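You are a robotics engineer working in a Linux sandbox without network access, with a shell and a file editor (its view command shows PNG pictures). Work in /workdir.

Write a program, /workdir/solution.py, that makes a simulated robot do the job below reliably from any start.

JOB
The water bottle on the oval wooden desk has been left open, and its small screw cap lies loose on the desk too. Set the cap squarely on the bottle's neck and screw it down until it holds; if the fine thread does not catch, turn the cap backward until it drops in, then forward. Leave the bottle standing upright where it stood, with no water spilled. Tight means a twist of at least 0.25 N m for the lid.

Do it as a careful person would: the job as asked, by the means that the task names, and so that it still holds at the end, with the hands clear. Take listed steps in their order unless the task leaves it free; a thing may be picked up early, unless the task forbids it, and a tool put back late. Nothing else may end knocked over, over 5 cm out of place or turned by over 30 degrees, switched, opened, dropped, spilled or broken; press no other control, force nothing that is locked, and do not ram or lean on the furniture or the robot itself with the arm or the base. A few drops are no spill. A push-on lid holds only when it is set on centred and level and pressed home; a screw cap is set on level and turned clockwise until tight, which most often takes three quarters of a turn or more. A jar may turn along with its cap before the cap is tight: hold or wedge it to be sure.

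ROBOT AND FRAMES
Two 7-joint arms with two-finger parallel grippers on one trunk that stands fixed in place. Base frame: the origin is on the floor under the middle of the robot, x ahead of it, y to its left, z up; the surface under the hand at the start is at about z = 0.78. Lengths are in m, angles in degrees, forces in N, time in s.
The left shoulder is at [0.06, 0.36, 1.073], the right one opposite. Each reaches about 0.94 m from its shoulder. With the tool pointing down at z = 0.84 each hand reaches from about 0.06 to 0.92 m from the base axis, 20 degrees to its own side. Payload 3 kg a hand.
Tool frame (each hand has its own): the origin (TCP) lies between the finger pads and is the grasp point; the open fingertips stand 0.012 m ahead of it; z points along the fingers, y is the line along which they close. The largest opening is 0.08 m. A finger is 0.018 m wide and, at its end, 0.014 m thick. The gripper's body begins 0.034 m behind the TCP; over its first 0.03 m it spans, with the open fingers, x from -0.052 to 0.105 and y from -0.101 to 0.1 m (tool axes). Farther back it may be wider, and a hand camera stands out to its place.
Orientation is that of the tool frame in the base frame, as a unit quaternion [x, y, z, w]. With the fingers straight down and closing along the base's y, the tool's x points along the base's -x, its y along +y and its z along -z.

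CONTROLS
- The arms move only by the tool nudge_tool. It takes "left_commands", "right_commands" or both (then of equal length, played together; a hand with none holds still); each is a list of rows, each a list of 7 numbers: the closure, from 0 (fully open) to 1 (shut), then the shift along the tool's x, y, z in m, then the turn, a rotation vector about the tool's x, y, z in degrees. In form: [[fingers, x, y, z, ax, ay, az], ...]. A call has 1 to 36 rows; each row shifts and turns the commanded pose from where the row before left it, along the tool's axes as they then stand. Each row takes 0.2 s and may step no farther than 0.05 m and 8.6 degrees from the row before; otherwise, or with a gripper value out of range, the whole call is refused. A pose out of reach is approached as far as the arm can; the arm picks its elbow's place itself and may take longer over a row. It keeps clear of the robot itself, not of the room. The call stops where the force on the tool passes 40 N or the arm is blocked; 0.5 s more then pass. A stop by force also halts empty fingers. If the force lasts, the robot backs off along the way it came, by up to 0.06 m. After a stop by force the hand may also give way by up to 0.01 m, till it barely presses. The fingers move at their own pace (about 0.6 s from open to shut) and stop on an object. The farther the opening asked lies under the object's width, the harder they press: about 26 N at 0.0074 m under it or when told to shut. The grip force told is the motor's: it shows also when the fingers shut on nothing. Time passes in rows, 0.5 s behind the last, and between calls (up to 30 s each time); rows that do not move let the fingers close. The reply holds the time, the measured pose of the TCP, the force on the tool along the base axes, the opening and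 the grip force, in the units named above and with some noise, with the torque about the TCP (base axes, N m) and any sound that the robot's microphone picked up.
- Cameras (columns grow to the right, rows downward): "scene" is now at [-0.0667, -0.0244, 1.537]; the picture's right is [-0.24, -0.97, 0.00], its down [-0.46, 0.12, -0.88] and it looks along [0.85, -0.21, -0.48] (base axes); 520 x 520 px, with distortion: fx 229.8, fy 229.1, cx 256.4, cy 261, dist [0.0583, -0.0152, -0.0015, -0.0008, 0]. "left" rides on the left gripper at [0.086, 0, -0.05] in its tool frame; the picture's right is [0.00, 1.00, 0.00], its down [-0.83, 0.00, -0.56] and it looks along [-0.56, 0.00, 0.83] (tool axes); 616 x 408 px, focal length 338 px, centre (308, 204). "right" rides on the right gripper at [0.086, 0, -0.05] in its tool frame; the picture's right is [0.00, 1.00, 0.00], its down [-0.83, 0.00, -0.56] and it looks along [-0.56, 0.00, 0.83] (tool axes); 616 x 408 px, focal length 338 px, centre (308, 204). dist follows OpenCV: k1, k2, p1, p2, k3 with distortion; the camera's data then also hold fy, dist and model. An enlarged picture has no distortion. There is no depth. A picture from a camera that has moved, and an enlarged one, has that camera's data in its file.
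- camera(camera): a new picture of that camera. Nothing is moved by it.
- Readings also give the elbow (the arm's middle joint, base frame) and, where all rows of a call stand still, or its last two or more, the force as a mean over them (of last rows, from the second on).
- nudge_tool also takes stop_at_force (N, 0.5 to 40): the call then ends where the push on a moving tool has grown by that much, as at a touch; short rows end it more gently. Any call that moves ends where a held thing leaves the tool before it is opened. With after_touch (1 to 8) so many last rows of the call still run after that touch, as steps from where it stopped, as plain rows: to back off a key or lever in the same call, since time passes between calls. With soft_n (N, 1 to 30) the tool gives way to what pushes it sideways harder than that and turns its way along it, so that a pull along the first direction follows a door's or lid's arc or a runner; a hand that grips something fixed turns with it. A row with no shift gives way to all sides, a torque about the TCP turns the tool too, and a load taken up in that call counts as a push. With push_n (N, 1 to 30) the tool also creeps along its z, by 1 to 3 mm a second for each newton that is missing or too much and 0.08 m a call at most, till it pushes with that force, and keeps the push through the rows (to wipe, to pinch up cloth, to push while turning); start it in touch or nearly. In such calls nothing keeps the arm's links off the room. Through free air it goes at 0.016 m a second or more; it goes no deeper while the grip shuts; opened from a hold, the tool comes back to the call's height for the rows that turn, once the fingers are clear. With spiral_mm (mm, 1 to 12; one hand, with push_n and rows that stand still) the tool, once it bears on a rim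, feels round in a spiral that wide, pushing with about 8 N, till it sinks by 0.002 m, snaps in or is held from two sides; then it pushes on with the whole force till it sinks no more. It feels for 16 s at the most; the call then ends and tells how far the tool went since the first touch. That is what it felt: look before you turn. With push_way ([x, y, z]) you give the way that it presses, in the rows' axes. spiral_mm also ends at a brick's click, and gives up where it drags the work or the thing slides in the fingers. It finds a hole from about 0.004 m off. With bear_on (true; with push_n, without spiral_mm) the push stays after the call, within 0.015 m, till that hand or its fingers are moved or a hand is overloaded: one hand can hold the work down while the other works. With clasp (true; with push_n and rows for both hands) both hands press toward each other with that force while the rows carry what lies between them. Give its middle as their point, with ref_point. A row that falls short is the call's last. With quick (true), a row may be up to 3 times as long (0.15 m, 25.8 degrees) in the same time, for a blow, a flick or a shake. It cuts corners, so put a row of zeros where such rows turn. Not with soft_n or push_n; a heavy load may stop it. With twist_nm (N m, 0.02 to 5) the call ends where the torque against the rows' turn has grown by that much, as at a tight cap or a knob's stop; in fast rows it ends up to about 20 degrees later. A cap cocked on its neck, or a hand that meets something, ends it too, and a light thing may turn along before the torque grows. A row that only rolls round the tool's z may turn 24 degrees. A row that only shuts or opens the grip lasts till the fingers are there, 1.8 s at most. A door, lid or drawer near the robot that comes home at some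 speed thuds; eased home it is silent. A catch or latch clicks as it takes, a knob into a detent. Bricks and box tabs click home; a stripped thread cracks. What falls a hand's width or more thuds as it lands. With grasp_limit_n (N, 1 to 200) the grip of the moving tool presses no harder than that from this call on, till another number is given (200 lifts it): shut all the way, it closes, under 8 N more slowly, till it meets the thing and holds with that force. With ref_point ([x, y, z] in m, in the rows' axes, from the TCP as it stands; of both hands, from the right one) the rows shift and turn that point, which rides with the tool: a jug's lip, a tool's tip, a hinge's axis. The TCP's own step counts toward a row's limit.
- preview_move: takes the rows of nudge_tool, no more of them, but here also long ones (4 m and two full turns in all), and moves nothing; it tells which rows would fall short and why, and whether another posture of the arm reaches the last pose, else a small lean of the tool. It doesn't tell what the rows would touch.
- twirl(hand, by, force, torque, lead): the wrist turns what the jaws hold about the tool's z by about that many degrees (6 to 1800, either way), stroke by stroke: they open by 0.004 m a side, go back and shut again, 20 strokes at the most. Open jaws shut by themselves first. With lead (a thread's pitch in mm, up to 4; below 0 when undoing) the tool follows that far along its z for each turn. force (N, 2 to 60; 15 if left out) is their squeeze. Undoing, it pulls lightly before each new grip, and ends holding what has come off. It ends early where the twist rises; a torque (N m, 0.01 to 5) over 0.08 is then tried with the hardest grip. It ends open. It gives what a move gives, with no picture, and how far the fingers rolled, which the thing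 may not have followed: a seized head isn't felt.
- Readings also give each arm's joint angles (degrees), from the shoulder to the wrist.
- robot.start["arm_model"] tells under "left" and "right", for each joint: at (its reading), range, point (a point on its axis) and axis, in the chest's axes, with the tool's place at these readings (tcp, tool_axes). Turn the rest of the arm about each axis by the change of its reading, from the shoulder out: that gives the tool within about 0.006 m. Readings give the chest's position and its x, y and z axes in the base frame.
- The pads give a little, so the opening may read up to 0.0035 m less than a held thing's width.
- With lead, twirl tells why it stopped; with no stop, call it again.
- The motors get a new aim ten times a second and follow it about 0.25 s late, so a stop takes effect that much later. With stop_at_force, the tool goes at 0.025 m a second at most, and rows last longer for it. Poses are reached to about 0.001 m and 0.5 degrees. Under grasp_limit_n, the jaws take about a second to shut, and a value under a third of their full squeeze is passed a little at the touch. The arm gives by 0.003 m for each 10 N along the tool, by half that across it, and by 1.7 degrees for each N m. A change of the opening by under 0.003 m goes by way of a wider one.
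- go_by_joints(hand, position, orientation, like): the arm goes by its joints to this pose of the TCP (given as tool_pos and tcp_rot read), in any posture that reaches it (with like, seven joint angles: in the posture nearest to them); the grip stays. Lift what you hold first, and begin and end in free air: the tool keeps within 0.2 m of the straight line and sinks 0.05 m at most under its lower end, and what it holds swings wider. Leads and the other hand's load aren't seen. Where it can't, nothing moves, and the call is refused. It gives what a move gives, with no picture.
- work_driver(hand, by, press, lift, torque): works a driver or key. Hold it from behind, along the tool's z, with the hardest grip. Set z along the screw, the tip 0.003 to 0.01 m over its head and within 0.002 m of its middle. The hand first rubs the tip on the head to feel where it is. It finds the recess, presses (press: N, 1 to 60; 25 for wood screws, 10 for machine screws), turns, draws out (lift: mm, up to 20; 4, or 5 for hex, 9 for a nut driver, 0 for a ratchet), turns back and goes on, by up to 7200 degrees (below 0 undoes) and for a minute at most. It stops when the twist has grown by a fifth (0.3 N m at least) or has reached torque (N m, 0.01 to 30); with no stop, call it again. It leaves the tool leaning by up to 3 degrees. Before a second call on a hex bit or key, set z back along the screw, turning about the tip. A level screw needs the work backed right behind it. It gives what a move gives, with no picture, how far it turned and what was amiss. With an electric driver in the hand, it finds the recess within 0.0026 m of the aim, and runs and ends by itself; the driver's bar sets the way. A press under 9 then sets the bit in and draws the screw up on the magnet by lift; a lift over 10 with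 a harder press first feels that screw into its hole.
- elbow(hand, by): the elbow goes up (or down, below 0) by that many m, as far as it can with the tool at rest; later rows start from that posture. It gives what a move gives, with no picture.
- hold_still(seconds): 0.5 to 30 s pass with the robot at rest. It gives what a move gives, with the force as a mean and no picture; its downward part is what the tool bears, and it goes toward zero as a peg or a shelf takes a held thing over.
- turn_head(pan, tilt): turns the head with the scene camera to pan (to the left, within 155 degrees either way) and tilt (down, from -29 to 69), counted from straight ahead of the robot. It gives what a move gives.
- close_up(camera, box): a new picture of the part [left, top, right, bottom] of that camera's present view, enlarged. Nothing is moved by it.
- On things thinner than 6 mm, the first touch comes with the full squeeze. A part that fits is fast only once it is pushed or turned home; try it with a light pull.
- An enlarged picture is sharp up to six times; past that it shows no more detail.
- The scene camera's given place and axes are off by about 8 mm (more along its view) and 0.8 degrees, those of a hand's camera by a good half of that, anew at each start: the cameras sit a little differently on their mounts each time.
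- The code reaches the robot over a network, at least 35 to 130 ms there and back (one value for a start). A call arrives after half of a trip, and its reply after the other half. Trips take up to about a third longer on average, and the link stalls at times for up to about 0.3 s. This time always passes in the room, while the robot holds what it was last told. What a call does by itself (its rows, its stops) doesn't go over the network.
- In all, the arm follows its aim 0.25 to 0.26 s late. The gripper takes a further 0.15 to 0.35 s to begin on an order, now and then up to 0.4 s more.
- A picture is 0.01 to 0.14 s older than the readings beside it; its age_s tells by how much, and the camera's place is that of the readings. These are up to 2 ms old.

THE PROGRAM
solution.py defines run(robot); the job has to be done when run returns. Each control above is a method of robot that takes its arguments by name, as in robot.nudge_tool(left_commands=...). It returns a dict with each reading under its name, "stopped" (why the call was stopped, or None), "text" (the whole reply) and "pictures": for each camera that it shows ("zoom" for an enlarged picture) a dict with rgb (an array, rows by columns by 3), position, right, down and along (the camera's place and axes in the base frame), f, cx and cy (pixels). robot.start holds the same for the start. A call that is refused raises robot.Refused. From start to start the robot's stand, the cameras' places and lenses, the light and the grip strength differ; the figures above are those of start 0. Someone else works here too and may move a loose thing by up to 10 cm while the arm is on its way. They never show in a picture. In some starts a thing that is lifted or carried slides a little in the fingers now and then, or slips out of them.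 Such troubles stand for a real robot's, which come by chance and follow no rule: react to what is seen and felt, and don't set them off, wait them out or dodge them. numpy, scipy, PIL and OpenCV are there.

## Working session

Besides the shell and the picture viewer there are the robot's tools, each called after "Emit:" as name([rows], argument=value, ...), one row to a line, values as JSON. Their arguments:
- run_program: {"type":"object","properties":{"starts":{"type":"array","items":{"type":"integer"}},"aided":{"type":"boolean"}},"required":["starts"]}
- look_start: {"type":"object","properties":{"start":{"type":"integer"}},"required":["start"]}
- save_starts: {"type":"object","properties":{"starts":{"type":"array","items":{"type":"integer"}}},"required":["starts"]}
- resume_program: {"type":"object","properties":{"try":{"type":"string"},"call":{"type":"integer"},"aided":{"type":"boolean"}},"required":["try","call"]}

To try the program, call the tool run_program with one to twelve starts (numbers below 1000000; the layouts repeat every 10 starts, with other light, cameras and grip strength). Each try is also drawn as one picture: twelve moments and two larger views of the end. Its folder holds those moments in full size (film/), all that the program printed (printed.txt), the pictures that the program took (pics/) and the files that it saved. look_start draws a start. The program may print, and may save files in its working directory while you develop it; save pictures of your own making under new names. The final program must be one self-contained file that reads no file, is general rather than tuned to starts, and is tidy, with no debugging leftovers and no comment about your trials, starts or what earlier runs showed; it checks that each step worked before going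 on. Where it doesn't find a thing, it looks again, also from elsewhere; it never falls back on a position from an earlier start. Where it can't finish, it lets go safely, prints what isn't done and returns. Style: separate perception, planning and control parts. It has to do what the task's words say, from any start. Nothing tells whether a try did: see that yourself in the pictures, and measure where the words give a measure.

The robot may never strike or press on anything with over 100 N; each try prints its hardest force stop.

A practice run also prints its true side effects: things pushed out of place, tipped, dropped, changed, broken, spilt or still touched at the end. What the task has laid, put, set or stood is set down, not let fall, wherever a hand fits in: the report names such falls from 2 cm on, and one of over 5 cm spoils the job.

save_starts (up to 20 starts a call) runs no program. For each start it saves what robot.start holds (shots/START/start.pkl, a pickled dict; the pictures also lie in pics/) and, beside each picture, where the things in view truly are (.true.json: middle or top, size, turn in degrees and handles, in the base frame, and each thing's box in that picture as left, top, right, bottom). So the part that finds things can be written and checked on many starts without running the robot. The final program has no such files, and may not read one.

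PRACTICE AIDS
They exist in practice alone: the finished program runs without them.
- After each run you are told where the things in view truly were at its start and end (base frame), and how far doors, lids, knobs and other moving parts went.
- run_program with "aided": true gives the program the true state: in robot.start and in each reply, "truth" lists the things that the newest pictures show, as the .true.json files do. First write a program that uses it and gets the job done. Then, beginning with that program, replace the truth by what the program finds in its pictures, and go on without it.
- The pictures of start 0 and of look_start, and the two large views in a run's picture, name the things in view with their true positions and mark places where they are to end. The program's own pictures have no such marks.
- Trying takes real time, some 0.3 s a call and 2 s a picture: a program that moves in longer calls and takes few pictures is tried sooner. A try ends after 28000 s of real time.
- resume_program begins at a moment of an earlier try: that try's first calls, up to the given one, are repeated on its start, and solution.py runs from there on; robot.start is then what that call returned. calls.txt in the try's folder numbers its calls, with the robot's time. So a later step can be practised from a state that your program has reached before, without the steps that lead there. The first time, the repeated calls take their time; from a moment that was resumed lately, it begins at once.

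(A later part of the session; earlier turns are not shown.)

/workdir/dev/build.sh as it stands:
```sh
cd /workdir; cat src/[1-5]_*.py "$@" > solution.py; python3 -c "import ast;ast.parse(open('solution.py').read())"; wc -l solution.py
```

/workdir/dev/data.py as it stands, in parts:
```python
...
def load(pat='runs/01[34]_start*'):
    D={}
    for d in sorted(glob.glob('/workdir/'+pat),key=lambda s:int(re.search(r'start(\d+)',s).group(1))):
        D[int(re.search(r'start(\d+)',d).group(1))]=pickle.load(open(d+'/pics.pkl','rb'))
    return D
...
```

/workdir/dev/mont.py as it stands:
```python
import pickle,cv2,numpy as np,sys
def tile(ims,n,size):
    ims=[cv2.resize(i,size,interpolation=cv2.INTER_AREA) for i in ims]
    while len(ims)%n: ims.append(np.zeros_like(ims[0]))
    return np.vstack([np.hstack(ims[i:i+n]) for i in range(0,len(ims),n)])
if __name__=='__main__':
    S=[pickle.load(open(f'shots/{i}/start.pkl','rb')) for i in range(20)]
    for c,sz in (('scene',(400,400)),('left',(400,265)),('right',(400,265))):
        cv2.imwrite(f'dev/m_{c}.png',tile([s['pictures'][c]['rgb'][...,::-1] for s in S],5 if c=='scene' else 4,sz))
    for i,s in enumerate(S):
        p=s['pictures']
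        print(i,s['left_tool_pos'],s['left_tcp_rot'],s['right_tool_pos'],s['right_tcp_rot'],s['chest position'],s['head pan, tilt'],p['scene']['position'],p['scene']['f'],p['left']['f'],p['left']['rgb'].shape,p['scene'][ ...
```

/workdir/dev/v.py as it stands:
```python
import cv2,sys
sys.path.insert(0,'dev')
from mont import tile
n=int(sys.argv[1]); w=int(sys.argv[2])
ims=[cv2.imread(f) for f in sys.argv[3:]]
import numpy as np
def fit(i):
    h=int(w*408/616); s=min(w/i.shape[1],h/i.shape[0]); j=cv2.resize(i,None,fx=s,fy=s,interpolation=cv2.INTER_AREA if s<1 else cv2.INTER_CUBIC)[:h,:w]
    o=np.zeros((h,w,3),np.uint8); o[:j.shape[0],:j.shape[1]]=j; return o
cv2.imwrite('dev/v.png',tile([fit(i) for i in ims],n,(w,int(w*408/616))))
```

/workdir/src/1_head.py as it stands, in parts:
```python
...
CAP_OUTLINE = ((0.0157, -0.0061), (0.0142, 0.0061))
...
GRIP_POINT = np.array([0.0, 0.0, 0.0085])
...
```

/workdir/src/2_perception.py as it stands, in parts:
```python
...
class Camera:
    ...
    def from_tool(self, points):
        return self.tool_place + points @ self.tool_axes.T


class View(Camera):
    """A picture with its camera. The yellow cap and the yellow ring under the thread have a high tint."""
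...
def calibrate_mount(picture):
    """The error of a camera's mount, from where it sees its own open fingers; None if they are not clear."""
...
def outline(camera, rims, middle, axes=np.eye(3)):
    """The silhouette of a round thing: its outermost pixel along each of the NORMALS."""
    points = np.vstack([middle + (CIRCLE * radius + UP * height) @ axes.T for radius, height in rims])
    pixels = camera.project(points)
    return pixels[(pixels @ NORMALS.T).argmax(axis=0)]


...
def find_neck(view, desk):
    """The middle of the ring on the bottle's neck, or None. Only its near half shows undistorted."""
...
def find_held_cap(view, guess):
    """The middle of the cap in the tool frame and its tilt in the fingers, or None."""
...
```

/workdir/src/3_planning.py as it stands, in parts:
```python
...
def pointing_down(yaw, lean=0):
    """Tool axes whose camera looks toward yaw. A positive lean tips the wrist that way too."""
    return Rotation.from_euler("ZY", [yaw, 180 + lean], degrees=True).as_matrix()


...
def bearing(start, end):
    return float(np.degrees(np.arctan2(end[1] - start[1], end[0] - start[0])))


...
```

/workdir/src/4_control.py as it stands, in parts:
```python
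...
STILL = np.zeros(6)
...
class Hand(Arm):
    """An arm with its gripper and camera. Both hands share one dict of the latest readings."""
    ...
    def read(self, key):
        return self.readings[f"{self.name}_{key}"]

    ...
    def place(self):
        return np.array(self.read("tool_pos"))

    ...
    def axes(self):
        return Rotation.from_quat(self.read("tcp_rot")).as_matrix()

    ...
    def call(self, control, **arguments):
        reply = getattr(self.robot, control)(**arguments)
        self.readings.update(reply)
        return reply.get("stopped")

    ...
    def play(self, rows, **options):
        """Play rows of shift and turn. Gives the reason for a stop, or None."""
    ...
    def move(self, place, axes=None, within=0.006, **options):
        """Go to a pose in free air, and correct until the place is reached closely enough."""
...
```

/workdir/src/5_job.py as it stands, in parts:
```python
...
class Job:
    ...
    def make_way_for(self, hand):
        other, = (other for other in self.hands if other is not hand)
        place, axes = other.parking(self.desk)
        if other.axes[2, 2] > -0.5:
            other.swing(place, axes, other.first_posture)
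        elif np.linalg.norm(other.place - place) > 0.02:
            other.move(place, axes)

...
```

Emit:
run_program(starts=[21,22,23,24,25,26,27,28,29,30,31,32])

```text
start 21: the program ran to its end; ended at 117 s after 71 calls; force stops 0; side effects: none; picture: runs/016_start21/film.png
truly, at the start (base frame, m): water bottle middle [0.76, -0.1, 0.886], turned 0.0 degrees
truly, at the end (base frame, m): water bottle middle [0.76, -0.1, 0.886], turned 1.0 degrees; lid middle [0.76, -0.1, 0.99], turned -47.0 degrees; desk drawer middle [0.745, -0.241, 0.661], slid to 0.0 (shut 0.0, open 0.3)
truly, parts that move: desk drawer slides from 0 (shut) to 300 (open) mm: 0 at the start, 0 to 0 on the way, 0 at the end; laptop lid turns from 0 (shut) to 125 (open) degrees: -0 at the start, -0 to -0 on the way, -0 at the end
pick 36.9 right desk 0.7801 g 39.1 q7 100.8; hold 57.2 0.0608; in 69.6 [0.2, -0.0, 9.5] depth 6.3 neck [759.1, -100.2] d [0.9, -0.2]; turn 3 True 993.3; turn 255 True 990.7; see 110.7 [760.2, -99.6, 989.9]; see 117.0 [759.9, -99.5, 989.7]; Done: the cap is screwed down with 0.71 N m and the bottle stands in its place.

start 22: the program ran to its end; ended at 124 s after 73 calls; force stops 0; side effects: none; picture: runs/016_start22/film.png
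truly, at the start (base frame, m): water bottle middle [0.71, -0.1, 0.886], turned 0.0 degrees; lid middle [0.68, 0.05, 0.786], turned 0.0 degrees
truly, at the end (base frame, m): water bottle middle [0.71, -0.099, 0.886], turned 2.0 degrees; lid middle [0.71, -0.099, 0.99], turned -46.0 degrees; desk drawer middle [0.695, -0.241, 0.661], slid to 0.0 (shut 0.0, open 0.3)
truly, parts that move: desk drawer slides from 0 (shut) to 300 (open) mm: 0 at the start, 0 to 0 on the way, 0 at the end; laptop lid turns from 0 (shut) to 125 (open) degrees: -0 at the start, -0 to -0 on the way, -0 at the end
pick 38.1 right desk 0.7799 g 27.0 q7 102.5; hold 61.7 0.0602; STOP stopped in row 5 (right hand): it sank and bears again, or is held from two sides; the com; in 77.3 [1.3, 0.0, 8.2] depth 5.8 neck [708.9, -100.3] d [1.0, -0.2]; turn 4 True 993.6; turn 254 True 991.3; see 117.0 [709.7, -99.6, 989.9]; see 123.5 [709.6, -100.0, 990.3]; Done: the cap is screwed down with 0.40 N m and the bottle stands in its place.

start 23: the program ran to its end; ended at 124 s after 76 calls; force stops 0; side effects: none; picture: runs/016_start23/film.png
truly, at the start (base frame, m): water bottle middle [0.71, -0.05, 0.886], turned 0.0 degrees; lid middle [0.68, 0.1, 0.786], turned 0.0 degrees
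truly, at the end (base frame, m): water bottle middle [0.71, -0.048, 0.886], turned 6.0 degrees; lid middle [0.71, -0.048, 0.99], turned -51.0 degrees; desk drawer middle [0.695, -0.191, 0.661], slid to 0.0 (shut 0.0, open 0.3)
truly, parts that move: desk drawer slides from 0 (shut) to 300 (open) mm: 0 at the start, 0 to 0 on the way, 0 at the end; laptop lid turns from 0 (shut) to 125 (open) degrees: -0 at the start, -0 to -0 on the way, -0 at the end
pick 41.3 right desk 0.78 g 24.4 q7 100.5; hold 65.7 0.061; in 78.8 [-0.4, -0.0, 8.6] depth 6.6 neck [710.1, -49.8] d [-0.2, -0.2]; turn 3 True 992.6; turn 254 True 990.1; see 117.5 [710.2, -48.4, 989.9]; see 123.7 [709.6, -48.3, 989.6]; Done: the cap is screwed down with 0.42 N m and the bottle stands in its place.

start 24: the program ran to its end; ended at 114 s after 67 calls; force stops 0; side effects: none; picture: runs/016_start24/film.png
truly, at the start (base frame, m): water bottle middle [0.76, -0.1, 0.886], turned 0.0 degrees
truly, at the end (base frame, m): water bottle middle [0.76, -0.1, 0.886], turned 4.0 degrees; lid middle [0.76, -0.1, 0.99], turned -45.0 degrees; desk drawer middle [0.745, -0.241, 0.661], slid to 0.0 (shut 0.0, open 0.3)
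truly, parts that move: desk drawer slides from 0 (shut) to 300 (open) mm: 0 at the start, 0 to 0 on the way, 0 at the end; laptop lid turns from 0 (shut) to 125 (open) degrees: -0 at the start, -0 to -0 on the way, -0 at the end
pick 37.1 right desk 0.78 g 38.1 q7 101.1; hold 58.9 0.0611; in 72.2 [0.2, 0.0, 8.7] depth 6.1 neck [759.6, -99.8] d [0.1, -0.2]; turn 3 True 993.4; turn 254 True 990.5; see 107.2 [760.4, -99.5, 989.9]; see 113.5 [760.0, -100.2, 990.2]; Done: the cap is screwed down with 0.46 N m and the bottle stands in its place.

start 25: the program ran to its end; ended at 135 s after 72 calls; force stops 0; side effects: none; picture: runs/016_start25/film.png
truly, at the start (base frame, m): water bottle middle [0.71, -0.1, 0.886], turned 0.0 degrees; lid middle [0.68, 0.05, 0.786], turned 0.0 degrees
truly, at the end (base frame, m): water bottle middle [0.708, -0.101, 0.886], turned 2.0 degrees; lid middle [0.708, -0.101, 0.99], turned -49.0 degrees; desk drawer middle [0.695, -0.241, 0.661], slid to 0.0 (shut 0.0, open 0.3)
truly, parts that move: desk drawer slides from 0 (shut) to 300 (open) mm: 0 at the start, 0 to 0 on the way, 0 at the end; laptop lid turns from 0 (shut) to 125 (open) degrees: -0 at the start, -0 to -0 on the way, -0 at the end
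pick 38.0 right desk 0.78 g 25.0 q7 101.1; hold 59.7 0.0605; in 88.8 [1.6, 0.0, 9.1] depth 5.6 neck [708.6, -101.2] d [-0.5, -1.3]; turn 3 True 993.9; turn 254 True 991.2; see 128.1 [707.8, -101.2, 989.8]; see 134.6 [707.4, -101.3, 989.8]; Done: the cap is screwed down with 0.48 N m and the bottle stands in its place.

start 26: the program ran to its end; ended at 122 s after 70 calls; force stops 0; side effects: none; picture: runs/016_start26/film.png
truly, at the start (base frame, m): water bottle middle [0.71, -0.05, 0.886], turned 0.0 degrees; lid middle [0.68, 0.1, 0.786], turned 0.0 degrees
truly, at the end (base frame, m): water bottle middle [0.71, -0.05, 0.886], turned 5.0 degrees; lid middle [0.71, -0.05, 0.99], turned -50.0 degrees; desk drawer middle [0.695, -0.191, 0.661], slid to 0.0 (shut 0.0, open 0.3)
truly, parts that move: desk drawer slides from 0 (shut) to 300 (open) mm: 0 at the start, 0 to 0 on the way, 0 at the end; laptop lid turns from 0 (shut) to 125 (open) degrees: -0 at the start, -0 to -0 on the way, -0 at the end
pick 36.4 right desk 0.7799 g 38.4 q7 100.3; hold 60.1 0.0611; in 74.3 [0.1, 0.0, 9.9] depth 6.5 neck [708.9, -50.1] d [1.1, -0.4]; turn 4 True 992.9; turn 252 True 990.6; see 115.2 [710.2, -49.7, 989.7]; see 122.0 [709.8, -50.0, 989.9]; Done: the cap is screwed down with 0.42 N m and the bottle stands in its place.

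start 27: the program ran to its end; ended at 144 s after 75 calls; force stops 0; side effects: none; picture: runs/016_start27/film.png
truly, at the start (base frame, m): water bottle middle [0.76, -0.1, 0.886], turned 0.0 degrees
truly, at the end (base frame, m): water bottle middle [0.759, -0.1, 0.886], turned 4.0 degrees; lid middle [0.759, -0.1, 0.99], turned -38.0 degrees; desk drawer middle [0.745, -0.241, 0.661], slid to 0.0 (shut 0.0, open 0.3)
truly, parts that move: desk drawer slides from 0 (shut) to 300 (open) mm: 0 at the start, 0 to 0 on the way, 0 at the end; laptop lid turns from 0 (shut) to 125 (open) degrees: -0 at the start, -0 to -0 on the way, -0 at the end
pick 39.0 right desk 0.7797 g 28.2 q7 100.7; hold 64.2 0.0611; in 95.0 [0.3, -0.0, 8.7] depth 6.0 neck [758.4, -100.5] d [0.6, 0.8]; turn 7 True 993.3; turn 255 True 990.5; see 136.5 [758.4, -99.3, 989.4]; see 143.4 [758.1, -101.1, 990.9]; Done: the cap is screwed down with 0.45 N m and the bottle stands in its place.

start 28: the program ran to its end; ended at 126 s after 75 calls; force stops 0; side effects: none; picture: runs/016_start28/film.png
truly, at the start (base frame, m): water bottle middle [0.71, -0.1, 0.886], turned 0.0 degrees
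truly, at the end (base frame, m): water bottle middle [0.71, -0.1, 0.886], turned 2.0 degrees; lid middle [0.71, -0.1, 0.99], turned -50.0 degrees; desk drawer middle [0.695, -0.241, 0.661], slid to 0.0 (shut 0.0, open 0.3)
truly, parts that move: desk drawer slides from 0 (shut) to 300 (open) mm: 0 at the start, 0 to 0 on the way, 0 at the end; laptop lid turns from 0 (shut) to 125 (open) degrees: -0 at the start, -0 to -0 on the way, -0 at the end
pick 42.9 right desk 0.7801 g 34.2 q7 100.8; hold 66.7 0.0606; in 79.9 [-0.3, 0.0, 8.5] depth 6.8 neck [710.5, -100.7] d [0.3, 0.4]; turn 3 True 992.8; turn 253 True 990.3; see 119.3 [710.4, -100.9, 989.6]; see 125.9 [709.9, -102.0, 990.6]; Done: the cap is screwed down with 0.41 N m and the bottle stands in its place.

start 29: the program ran to its end; ended at 120 s after 73 calls; force stops 0; side effects: none; picture: runs/016_start29/film.png
truly, at the start (base frame, m): water bottle middle [0.71, -0.05, 0.886], turned 0.0 degrees; lid middle [0.68, 0.1, 0.786], turned 0.0 degrees
truly, at the end (base frame, m): water bottle middle [0.71, -0.05, 0.886], turned 5.0 degrees; lid middle [0.71, -0.05, 0.99], turned -43.0 degrees; desk drawer middle [0.695, -0.191, 0.661], slid to 0.0 (shut 0.0, open 0.3)
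truly, parts that move: desk drawer slides from 0 (shut) to 300 (open) mm: 0 at the start, 0 to 0 on the way, 0 at the end; laptop lid turns from 0 (shut) to 125 (open) degrees: -0 at the start, -0 to -0 on the way, -0 at the end
pick 36.2 right desk 0.7803 g 37.6 q7 101.0; hold 60.6 0.0613; in 75.7 [0.5, -0.0, 9.3] depth 6.5 neck [709.5, -50.8] d [0.5, 0.4]; turn 3 True 993.3; turn 253 True 990.3; see 113.4 [709.4, -51.3, 990.2]; see 119.5 [709.2, -51.6, 991.5]; Done: the cap is screwed down with 0.40 N m and the bottle stands in its place.

start 30: the program ran to its end; ended at 124 s after 76 calls; force stops 0; side effects: none; picture: runs/016_start30/film.png
truly, at the start (base frame, m): water bottle middle [0.71, -0.05, 0.886], turned 0.0 degrees; lid middle [0.68, 0.1, 0.786], turned 0.0 degrees
truly, at the end (base frame, m): water bottle middle [0.71, -0.05, 0.886], turned 2.0 degrees; lid middle [0.71, -0.05, 0.99], turned -51.0 degrees; desk drawer middle [0.695, -0.191, 0.661], slid to 0.0 (shut 0.0, open 0.3)
truly, parts that move: desk drawer slides from 0 (shut) to 300 (open) mm: 0 at the start, 0 to 0 on the way, 0 at the end; laptop lid turns from 0 (shut) to 125 (open) degrees: -0 at the start, -0 to -0 on the way, -0 at the end
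pick 38.1 right desk 0.7799 g 33.8 q7 100.9; hold 62.8 0.0613; in 76.5 [1.5, -0.0, 8.1] depth 6.3 neck [709.8, -50.9] d [-0.1, 0.3]; turn 3 True 993.1; turn 253 True 990.6; see 117.9 [710.1, -50.9, 989.7]; see 124.3 [709.8, -50.7, 989.4]; Done: the cap is screwed down with 0.51 N m and the bottle stands in its place.

start 31: the program ran to its end; ended at 151 s after 80 calls; force stops 0; side effects: none; picture: runs/016_start31/film.png
truly, at the start (base frame, m): water bottle middle [0.76, -0.1, 0.886], turned 0.0 degrees; lid middle [0.73, 0.05, 0.786], turned 0.0 degrees
truly, at the end (base frame, m): water bottle middle [0.76, -0.101, 0.886], turned 4.0 degrees; lid middle [0.76, -0.101, 0.99], turned -45.0 degrees; desk drawer middle [0.745, -0.241, 0.661], slid to 0.0 (shut 0.0, open 0.3)
truly, parts that move: desk drawer slides from 0 (shut) to 300 (open) mm: 0 at the start, 0 to 0 on the way, 0 at the end; laptop lid turns from 0 (shut) to 125 (open) degrees: -0 at the start, -0 to -0 on the way, -0 at the end
pick 44.9 right desk 0.7799 g 30.4 q7 100.6; hold 69.7 0.0609; in 100.1 [1.3, -0.0, 8.8] depth 6.3 neck [759.3, -100.4] d [1.5, -0.5]; turn 8 True 993.3; turn 255 True 990.1; see 144.0 [760.8, -101.1, 989.9]; see 150.7 [760.1, -101.7, 990.7]; Done: the cap is screwed down with 0.41 N m and the bottle stands in its place.

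start 32: the program ran to its end; ended at 127 s after 77 calls; force stops 0; side effects: none; picture: runs/016_start32/film.png
truly, at the start (base frame, m): water bottle middle [0.71, -0.1, 0.886], turned 0.0 degrees
truly, at the end (base frame, m): water bottle middle [0.709, -0.099, 0.886], turned 2.0 degrees; lid middle [0.709, -0.099, 0.99], turned -56.0 degrees; desk drawer middle [0.695, -0.241, 0.661], slid to 0.0 (shut 0.0, open 0.3)
truly, parts that move: desk drawer slides from 0 (shut) to 300 (open) mm: 0 at the start, 0 to 0 on the way, 0 at the end; laptop lid turns from 0 (shut) to 125 (open) degrees: -0 at the start, -0 to -0 on the way, -0 at the end
pick 38.6 right desk 0.7799 g 20.5 q7 100.4; hold 63.9 0.0606; STOP stopped in row 5 (right hand): it sank and bears again, or is held from two sides; the com; in 81.1 [1.9, 0.0, 9.4] depth 5.9 neck [708.6, -100.6] d [1.8, -1.2]; turn 4 True 993.5; turn 255 True 991.2; see 120.9 [709.8, -100.0, 990.1]; see 127.2 [708.4, -99.9, 989.8]; Done: the cap is screwed down with 0.43 N m and the bottle stands in its place.
```

```bash
cd /workdir; cat > dev/trace2.py <<'E'


_call=Hand.call
def _c(self,control,**k):
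    r=_call(self,control,**k)
    rows=k.get('right_commands')
    if rows and self.closure==1 and self.place[2]<1.012 and self.place[2]>0.95:
        tag='spiral' if 'spiral_mm' in k else 'feel' if k.get('stop_at_force')==3 else 'tight' if len(rows)==1 else None
        if tag=='tight': print('T',self.twist,self.readings['left_ft_torque'][2],self.read('wrist_force'),end=' | ')
        elif tag:
            txt=[l for l in self.readings['text'].split('\n') if not l.startswith(('left','right','chest','head','time'))]
            print(tag,self.readings['time_s'],self.place,self.read('wrist_force'),self.read('ft_torque'),txt if tag=='spiral' else '')
    return r
Hand.call=_c
E
sh dev/build.sh dev/trace2.py
```

```text
856 solution.py
```

Emit:
run_program(starts=[21,25,27,31])

```text
start 21: the program ran to its end; ended at 121 s after 72 calls; force stops 0; side effects: none; picture: runs/017_start21/film.png
truly, at the start (base frame, m): water bottle middle [0.76, -0.1, 0.886], turned 0.0 degrees
truly, at the end (base frame, m): water bottle middle [0.76, -0.099, 0.886], turned 1.0 degrees; lid middle [0.76, -0.099, 0.99], turned -40.0 degrees; desk drawer middle [0.745, -0.241, 0.661], slid to 0.0 (shut 0.0, open 0.3)
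truly, parts that move: desk drawer slides from 0 (shut) to 300 (open) mm: 0 at the start, 0 to 0 on the way, 0 at the end; laptop lid turns from 0 (shut) to 125 (open) degrees: -0 at the start, -0 to -0 on the way, -0 at the end
feel 75.3 [ 0.7598 -0.0999  1.0017] [0.7, -0.5, 0.5] [-0.05, 0.01, 0.0] 
T 0.23 -0.24 [-0.7, 0.6, 0.4] | T 0.3 -0.3 [-1.2, -0.7, -0.8] | T 0.31 -0.32 [-0.3, 0.5, 0.1] | T 0.4 -0.38 [0.6, 0.5, 0.4] | Done: the cap is screwed down with 0.42 N m and the bottle stands in its place.

start 25: the program ran to its end; ended at 124 s after 75 calls; force stops 0; side effects: none; picture: runs/017_start25/film.png
truly, at the start (base frame, m): water bottle middle [0.71, -0.1, 0.886], turned 0.0 degrees; lid middle [0.68, 0.05, 0.786], turned 0.0 degrees
truly, at the end (base frame, m): water bottle middle [0.71, -0.1, 0.886], turned 3.0 degrees; lid middle [0.71, -0.1, 0.99], turned -49.0 degrees; desk drawer middle [0.695, -0.241, 0.661], slid to 0.0 (shut 0.0, open 0.3)
truly, parts that move: desk drawer slides from 0 (shut) to 300 (open) mm: 0 at the start, 0 to 0 on the way, 0 at the end; laptop lid turns from 0 (shut) to 125 (open) degrees: -0 at the start, -0 to -0 on the way, -0 at the end
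feel 76.0 [ 0.7071 -0.0997  1.008 ] [-0.2, -0.8, 0.4] [0.0, -0.01, -0.02] 
spiral 79.4 [ 0.7087 -0.0996  1.0014] [-0.2, 0.0, 0.3] [0.0, 0.02, -0.05] ['the right tool went since the first touch: [0.0014, -0.0001, -0.0064]', 'stopped in row 5 (right hand): it sank and bears again, or is held from two sides; the commanded pose is now the measured one']
T 0.27 -0.21 [0.0, -0.3, 0.9] | T 0.29 -0.29 [0.5, 0.0, 0.5] | T 0.3 -0.35 [0.0, 0.0, 0.5] | T 0.37 -0.37 [1.0, 0.1, -0.3] | T 0.45 -0.43 [1.4, 0.7, 1.8] | Done: the cap is screwed down with 0.47 N m and the bottle stands in its place.

start 27: the program ran to its end; ended at 146 s after 75 calls; force stops 0; side effects: none; picture: runs/017_start27/film.png
truly, at the start (base frame, m): water bottle middle [0.76, -0.1, 0.886], turned 0.0 degrees
truly, at the end (base frame, m): water bottle middle [0.759, -0.101, 0.886], turned 4.0 degrees; lid middle [0.759, -0.101, 0.99], turned -37.0 degrees; desk drawer middle [0.745, -0.241, 0.661], slid to 0.0 (shut 0.0, open 0.3)
truly, parts that move: desk drawer slides from 0 (shut) to 300 (open) mm: 0 at the start, 0 to 0 on the way, 0 at the end; laptop lid turns from 0 (shut) to 125 (open) degrees: -0 at the start, -0 to -0 on the way, -0 at the end
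feel 78.7 [ 0.7578 -0.1017  1.0091] [0.8, -0.9, 1.1] [-0.01, -0.01, -0.04] 
spiral 96.7 [ 0.7585 -0.1008  1.0028] [-0.2, 0.8, 5.4] [0.01, 0.04, 0.02] ['the right tool went since the first touch: [0.0007, 0.0003, -0.0002]']
T 0.26 -0.25 [-0.4, -0.8, 3.6] | T 0.28 -0.3 [0.6, 0.1, -0.1] | T 0.35 -0.33 [-0.4, -0.4, -0.2] | T 0.35 -0.41 [0.1, -0.6, 0.8] | T 0.45 -0.47 [-0.3, -0.2, 0.1] | Done: the cap is screwed down with 0.47 N m and the bottle stands in its place.

start 31: the program ran to its end; ended at 135 s after 78 calls; force stops 0; side effects: none; picture: runs/017_start31/film.png
truly, at the start (base frame, m): water bottle middle [0.76, -0.1, 0.886], turned 0.0 degrees; lid middle [0.73, 0.05, 0.786], turned 0.0 degrees
truly, at the end (base frame, m): water bottle middle [0.761, -0.099, 0.886], turned 4.0 degrees; lid middle [0.761, -0.099, 0.99], turned -51.0 degrees; desk drawer middle [0.745, -0.241, 0.661], slid to 0.0 (shut 0.0, open 0.3)
truly, parts that move: desk drawer slides from 0 (shut) to 300 (open) mm: 0 at the start, 0 to 0 on the way, 0 at the end; laptop lid turns from 0 (shut) to 125 (open) degrees: -0 at the start, -0 to -0 on the way, -0 at the end
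feel 81.7 [ 0.7611 -0.1023  1.0071] [0.1, 0.7, -0.3] [0.0, 0.01, -0.06] 
spiral 86.9 [ 0.7608 -0.099   1.0007] [-0.3, -1.0, 0.4] [0.08, -0.04, -0.01] ['the right tool went since the first touch: [-0.0001, 0.0029, -0.0064]', 'stopped in row 5 (right hand): it sank and bears again, or is held from two sides; the commanded pose is now the measured one']
T 0.26 -0.25 [-0.1, 0.5, -0.8] | T 0.27 -0.3 [-0.4, -0.7, 0.1] | T 0.36 -0.37 [-0.8, -2.0, 1.9] | T 0.4 -0.42 [-0.1, -0.8, 2.9] | T 0.41 -0.49 [-0.4, -0.6, 3.3] | T 0.47 -0.48 [1.6, -1.1, 0.8] | Done: the cap is screwed down with 0.45 N m and the bottle stands in its place.
```

```bash
cd /workdir/dev; cat > rp.py <<'E'
import glob,json,sys
exec(open('/workdir/src/1_head.py').read()+open('/workdir/src/2_perception.py').read()+open('/workdir/src/3_planning.py').read())
np.set_printoptions(linewidth=220,suppress=True,precision=2)
def pic(f):
    j=json.load(open(f[:-4]+'.json')); j={k:(np.array(v) if isinstance(v,list) else v) for k,v in j.items()}
    j['rgb']=cv2.imread(f)[...,::-1]; return j
def views(d,h='right'):
    P=[pic(f) for f in sorted(glob.glob(d+f'/pics/*_{h}.png'))]
    m=calibrate_mount(P[1]); return [View(p,m) for p in P],P,m
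E
cat > ev9.py <<'E'
from rp import *
V,P,m=views('/workdir/runs/017_start31'); print(m*1e3, P[0].keys())
k=0
for i,v in enumerate(V):
    n=find_neck(v,0.78); h=find_held_cap(v,GRIP_POINT) if i>7 else None
    print(i,v.tool_place*1e3,round(bearing(v.tool_axes[:,0],np.zeros(2))),n is not None and n[:2]*1e3,h and (h[0]*1e3,round(h[1],1)))
    if i>=11 and k<6:
        a=P[i]['rgb'][...,::-1].copy(); a=cv2.resize(a,None,fx=3,fy=3,interpolation=cv2.INTER_CUBIC)
        if n is not None:
            for q in outline(v,((0.0155,-.002),(0.0155,.002)),n)[::2]: cv2.circle(a,tuple(int(3*x+1) for x in q),2,(0,255,0),-1)
        if h:
            for q in outline(v,CAP_OUTLINE,v.from_tool(h[0]),v.tool_axes@np.diag([-1,1,-1]))[::2]: cv2.circle(a,tuple(int(3*x+1) for x in q),2,(255,0,0),-1)
        cv2.imwrite(f'/tmp/q{k}.png',a[500:,400:1500]); k+=1
E
python3 ev9.py; cd ..;  python3 dev/v.py 3 600 /tmp/q?.png
```

```text
[-3.3  -1.46 -4.8   0.43  0.18  2.08] dict_keys(['position', 'right', 'down', 'along', 'f', 'cx', 'cy', 'age_s', 'rgb'])
0 [ 537.   -290.3  1166.31] 0 False None
1 [ 601.61  -50.46 1151.12] 0 [ 760.1  -101.49] None
2 [ 757.68 -102.01 1060.91] 20 [ 760.68 -100.47] None
3 [ 601.4   -49.14 1152.76] 0 [ 760.8  -101.17] None
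4 [ 723.67   41.71 1042.54] -69 False None
5 [730.31  49.41 908.17] -69 False None
6 [729.37  47.66 830.71] -69 False None
7 [730.02  48.88 796.06] -69 False None
8 [ 759.27 -103.31 1042.23] 50 [760.25 -99.8 ] (array([0.06, 0.01, 7.61]), np.float64(-0.4))
9 [ 759.29 -103.22 1042.24] 50 [760.29 -99.97] (array([ 0.13, -0.02,  7.55]), np.float64(-0.5))
10 [ 759.21 -103.54 1042.23] 50 [760.36 -99.85] (array([-0.23, -0.06,  7.82]), np.float64(-1.1))
11 [ 759.28 -103.12 1042.24] 50 [760.33 -99.81] (array([-0.32, -0.08,  7.84]), np.float64(-1.1))
12 [ 762.38  -98.13 1038.86] 145 [ 759.99 -100.53] (array([ 0.69, -0.08,  7.12]), np.float64(1.1))
13 [ 759.21  -99.39 1011.65] 145 [ 760.43 -100.49] (array([-0.28,  0.11,  8.  ]), np.float64(-0.2))
14 [ 760.92 -102.97 1007.19] 145 False (array([-0.3 ,  0.11,  7.93]), np.float64(0.3))
15 [ 760.81  -99.33 1000.91] 145 False (array([-0.31,  0.15,  8.04]), np.float64(-0.2))
16 [ 760.85 -100.81 1043.37] 81 [761.52 -95.4 ] None
17 [ 759.79  -99.86 1042.72] 81 False None
```

View /workdir/dev/v.png

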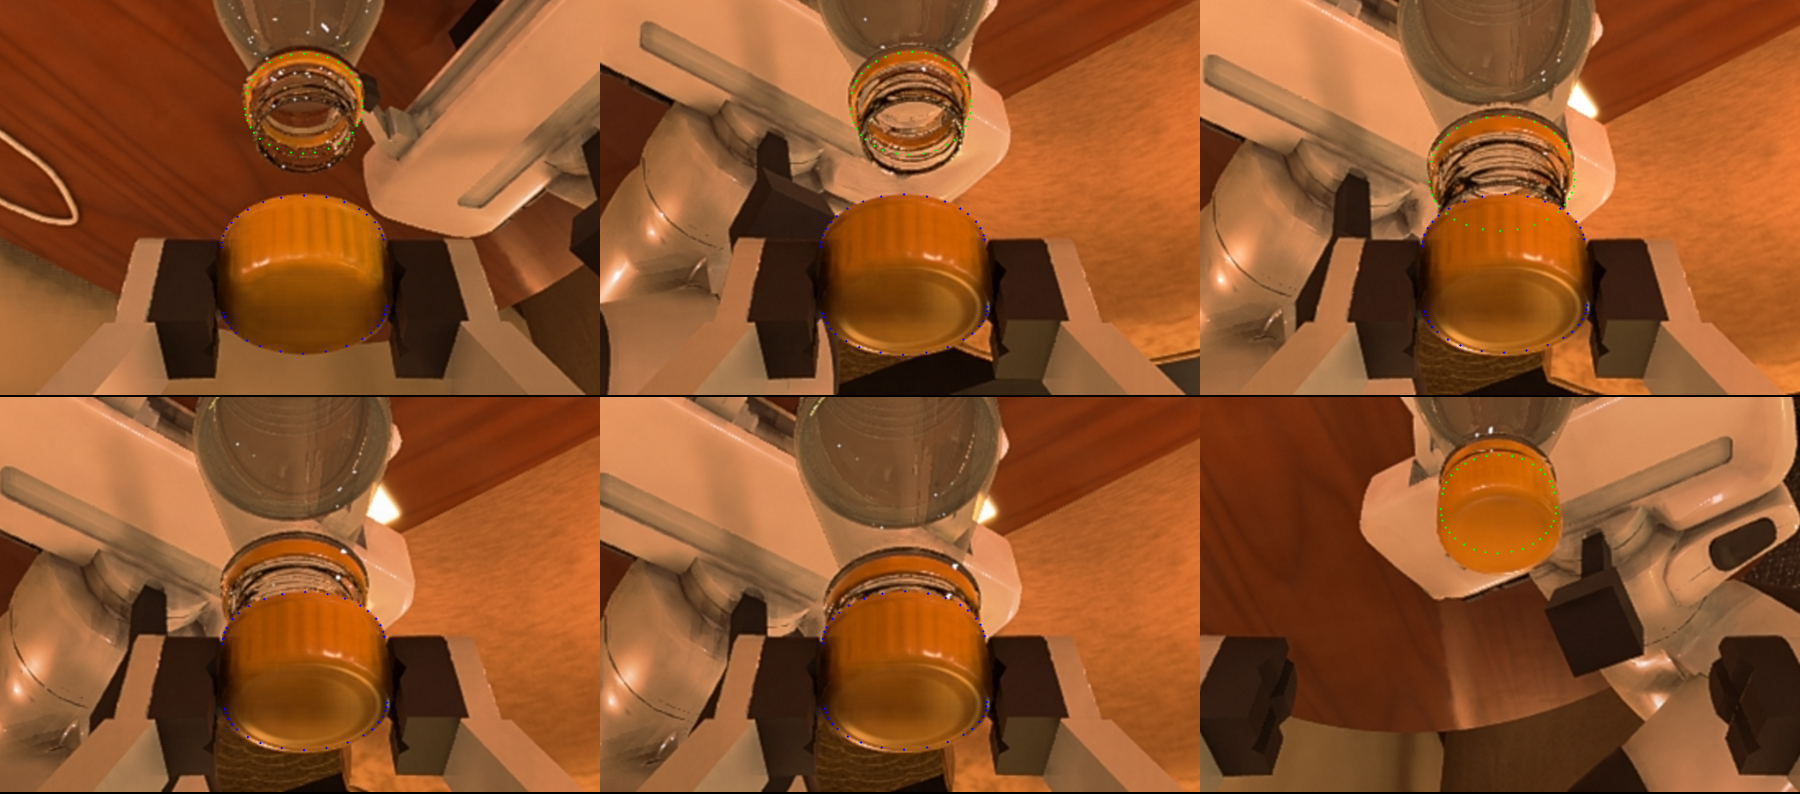

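```bash
cd /workdir; cat > dev/trace3.py <<'E'


_f=lambda v:np.round(np.array(v)*1e3,1).tolist()
_mv=Hand.move; _pl=Hand.play
def _m(self,place,axes=None,**k):
    self.aim=(place,self.axes if axes is None else axes); _mv(self,place,axes,**k); self.aim=None
def _p(self,rows,**k):
    q0=np.array(self.read('joint angles')); p0=self.place
    r=_pl(self,rows,**k)
    if self.name=='right' and self.readings['time_s']>30 and 'push_n' not in k and len(rows)>1 and self.readings['time_s']<100:
        aim=getattr(self,'aim',None)
        if aim: 
            e=self.place-aim[0]
            a=np.round(Rotation.from_matrix(self.axes@aim[1].T).as_rotvec(degrees=True),1).tolist()
            self.call('hold_still',seconds=1)
            print(self.readings['time_s'],len(rows),'e',_f(e),'later',_f(self.place-aim[0]),a,'dq',np.round(np.array(self.read('joint angles'))-q0).astype(int).tolist())
        else: print('   play',len(rows),_f(self.place-p0))
    return r
Hand.move=_m; Hand.play=_p
E
sh dev/build.sh dev/trace3.py
```

```text
861 solution.py
```

Emit:
run_program(starts=[31,27])

```text
start 31: the program ran to its end; ended at 149 s after 86 calls; force stops 0; side effects: none; picture: runs/018_start31/film.png
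truly, at the start (base frame, m): water bottle middle [0.76, -0.1, 0.886], turned 0.0 degrees; lid middle [0.73, 0.05, 0.786], turned 0.0 degrees
truly, at the end (base frame, m): water bottle middle [0.759, -0.1, 0.886], turned 3.0 degrees; lid middle [0.759, -0.1, 0.99], turned -44.0 degrees; desk drawer middle [0.745, -0.241, 0.661], slid to 0.0 (shut 0.0, open 0.3)
truly, parts that move: desk drawer slides from 0 (shut) to 300 (open) mm: 0 at the start, 0 to 0 on the way, 0 at the end; laptop lid turns from 0 (shut) to 125 (open) degrees: -0 at the start, -0 to -0 on the way, -0 at the end
   play 16 [1.8, 0.2, -12.8]
34.8 3 e [0.2, 0.5, 0.4] later [0.1, 0.5, 0.3] [0.3, 0.2, -0.0] dq [0, 0, 0, 0, 0, 1, 0]
38.4 3 e [0.4, -0.5, -0.1] later [0.4, -0.4, -0.1] [-0.2, -0.4, -0.0] dq [0, 0, 0, 1, 0, -1, 0]
   play 2 [0.2, -0.3, -0.1]
44.3 10 e [2.1, 2.2, -3.1] later [2.2, 2.2, -3.2] [0.1, 0.2, 0.1] dq [1, -13, 0, -13, 1, 26, -1]
49.9 17 e [-0.3, -1.8, 3.2] later [-0.3, -1.7, 3.2] [0.0, -0.1, 0.1] dq [-22, -13, 15, 23, -10, -9, -126]
79.0 14 e [-0.1, 0.5, 0.1] later [-0.1, 0.5, 0.1] [-0.0, -0.1, -0.2] dq [-9, 4, 16, 0, -12, 1, -90]
83.8 3 e [-1.2, 0.5, 0.2] later [-1.2, 0.5, 0.2] [-0.1, -0.1, -0.1] dq [-1, 0, 0, 4, 0, -3, 1]
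86.9 3 e [0.5, 0.3, 0.1] later [0.5, 0.3, 0.2] [-0.1, -0.1, -0.1] dq [0, 0, 0, -1, 0, 0, 0]
89.8 3 e [0.7, 0.1, -0.8] later [0.7, 0.1, -0.9] [0.3, 0.6, -0.1] dq [0, 0, 0, -1, 0, 0, 0]
92.6 3 e [-0.8, -0.3, -0.1] later [-0.7, -0.4, -0.1] [-0.1, -0.2, 0.2] dq [0, -1, 0, 2, 0, -1, 0]
   play 17 [0.0, 0.0, -5.1]
Done: the cap is screwed down with 0.43 N m and the bottle stands in its place.

start 27: the program ran to its end; ended at 147 s after 83 calls; force stops 0; side effects: none; picture: runs/018_start27/film.png
truly, at the start (base frame, m): water bottle middle [0.76, -0.1, 0.886], turned 0.0 degrees
truly, at the end (base frame, m): water bottle middle [0.76, -0.1, 0.886], turned 3.0 degrees; lid middle [0.76, -0.1, 0.99], turned -42.0 degrees; desk drawer middle [0.745, -0.241, 0.661], slid to 0.0 (shut 0.0, open 0.3)
truly, parts that move: desk drawer slides from 0 (shut) to 300 (open) mm: 0 at the start, 0 to 0 on the way, 0 at the end; laptop lid turns from 0 (shut) to 125 (open) degrees: -0 at the start, -0 to -0 on the way, -0 at the end
31.7 3 e [1.3, 0.0, -0.6] later [1.3, 0.0, -0.5] [0.2, 0.0, 0.2] dq [0, 3, 0, -2, 0, -1, 0]
   play 16 [-1.3, 0.6, -12.4]
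36.9 3 e [-0.1, 0.7, 0.1] later [-0.0, 0.7, 0.2] [-0.5, -0.3, -0.3] dq [0, 0, 0, 0, 0, 0, 1]
40.4 3 e [-0.1, -0.3, 0.3] later [-0.1, -0.4, 0.3] [0.2, 0.0, 0.2] dq [0, 0, 0, 1, 0, 0, -1]
   play 2 [0.0, 0.0, -0.1]
46.8 10 e [0.3, 0.8, -2.1] later [0.3, 0.9, -2.3] [0.0, 0.0, 0.0] dq [1, -15, 0, -10, 1, 24, 0]
52.5 17 e [-0.4, -1.5, 2.7] later [-0.3, -1.6, 2.8] [-0.1, 0.2, -0.4] dq [-21, -11, 15, 20, -10, -7, -125]
79.0 14 e [0.9, 0.9, -0.5] later [1.0, 0.8, -0.5] [0.1, -0.1, 0.0] dq [-9, 4, 16, 0, -12, 0, -90]
83.6 3 e [-0.8, -0.5, -0.2] later [-0.8, -0.5, -0.2] [0.1, -0.1, 0.1] dq [-1, 0, 0, 4, 0, -4, 0]
86.7 3 e [1.2, 0.2, 0.2] later [1.1, 0.2, 0.2] [0.2, 0.3, 0.1] dq [0, 1, 0, -2, 0, 1, 0]
89.6 3 e [-0.3, -0.4, -0.0] later [-0.3, -0.5, -0.0] [-0.4, -0.0, -0.6] dq [0, 0, 0, 1, 0, 0, 1]
92.5 3 e [0.1, 0.3, -0.2] later [0.1, 0.3, -0.1] [0.1, -0.1, 0.1] dq [0, 0, 0, 0, 0, 0, 0]
   play 17 [0.1, 0.3, -4.8]
Done: the cap is screwed down with 0.42 N m and the bottle stands in its place.
```

```bash
cd /workdir; cat > dev/x1.py <<'E'


def run(robot):
    j=Job(robot); h=j.turner; j.make_way_for(h)
    _f=lambda v:np.round(np.array(v)*1e3,1).tolist()
    aim=np.array([0.76,-0.1,1.03]); ax=pointing_down(145)
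    h.move(aim,ax)
    def seq(name,steps,**k):
        c=np.zeros(3); E=[]; p0=h.place
        for s in steps:
            h.play([np.r_[x,0,0,0] for x in s]+[STILL],**k); c=c+ax@np.sum(s,0); E.append(h.place-p0-c)
        print(name,'sd',_f(np.std(E,0)),_f(E))
    seq('still',[[[0,0,0]]]*6)
    seq('z1',[[[0,0,s*0.001]] for s in (1,-1)*5])
    seq('z10',[[[0,0,s*0.001]]*8 for s in (1,-1)*5],stop_at_force=3)
    seq('x.3',[[[0.0003,0,0]]]*8)
    seq('y30',[[[0,s*0.03,0]] for s in (1,-1)*4])
E
sh dev/build.sh dev/x1.py
```

```text
859 solution.py
```

Emit:
run_program(starts=[31])

```text
start 31: the program ran to its end; ended at 66 s after 44 calls; force stops 0; side effects: none; picture: runs/019_start31/film.png
truly, at the start (base frame, m): water bottle middle [0.76, -0.1, 0.886], turned 0.0 degrees; lid middle [0.73, 0.05, 0.786], turned 0.0 degrees
truly, at the end (base frame, m): water bottle middle [0.76, -0.1, 0.886], turned 0.0 degrees; lid middle [0.73, 0.05, 0.786], turned 0.0 degrees; desk drawer middle [0.745, -0.241, 0.661], slid to 0.0 (shut 0.0, open 0.3)
truly, parts that move: desk drawer slides from 0 (shut) to 300 (open) mm: 0 at the start, 0 to 0 on the way, 0 at the end
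still sd [0.0, 0.0, 0.0] [[0.0, -0.2, 0.0], [0.0, -0.2, 0.0], [0.0, -0.2, 0.0], [0.0, -0.2, 0.0], [0.0, -0.2, 0.0], [0.0, -0.2, 0.0]]
z1 sd [0.4, 0.4, 0.4] [[-0.1, 0.8, 1.1], [-0.7, 0.8, 1.2], [-0.6, 0.8, 2.3], [-0.7, 0.8, 1.3], [0.6, 0.1, 2.0], [-0.5, 1.3, 1.7], [-0.4, 0.1, 1.7], [-0.1, 0.5, 1.3], [-0.1, 0.4, 2.3], [-0.1, 0.4, 1.3]]
z10 sd [0.4, 0.6, 0.6] [[0.2, 0.4, -0.2], [0.6, 0.2, 0.9], [0.5, 0.3, -0.5], [0.2, 1.7, -0.7], [0.4, 0.7, 0.3], [0.3, -0.5, -0.6], [0.3, 1.0, 0.5], [0.4, 0.6, 0.5], [-0.4, 1.2, 0.8], [-0.8, 0.9, 0.5]]
x.3 sd [0.4, 0.3, 0.2] [[-0.0, -1.0, -0.1], [0.5, -0.6, 0.1], [0.3, -0.4, 0.1], [1.0, -0.1, 0.2], [-0.0, -0.0, -0.5], [-0.1, -0.8, 0.2], [0.7, -0.4, 0.1], [0.3, -0.2, 0.3]]
y30 sd [0.9, 1.8, 1.3] [[-0.7, 1.7, -1.5], [-0.3, 2.6, -4.3], [-0.2, 1.9, -4.3], [0.8, -0.9, -3.1], [2.1, -2.1, -2.0], [0.0, -0.9, -1.9], [-0.7, -2.1, -0.2], [1.0, -1.5, -1.7]]
```

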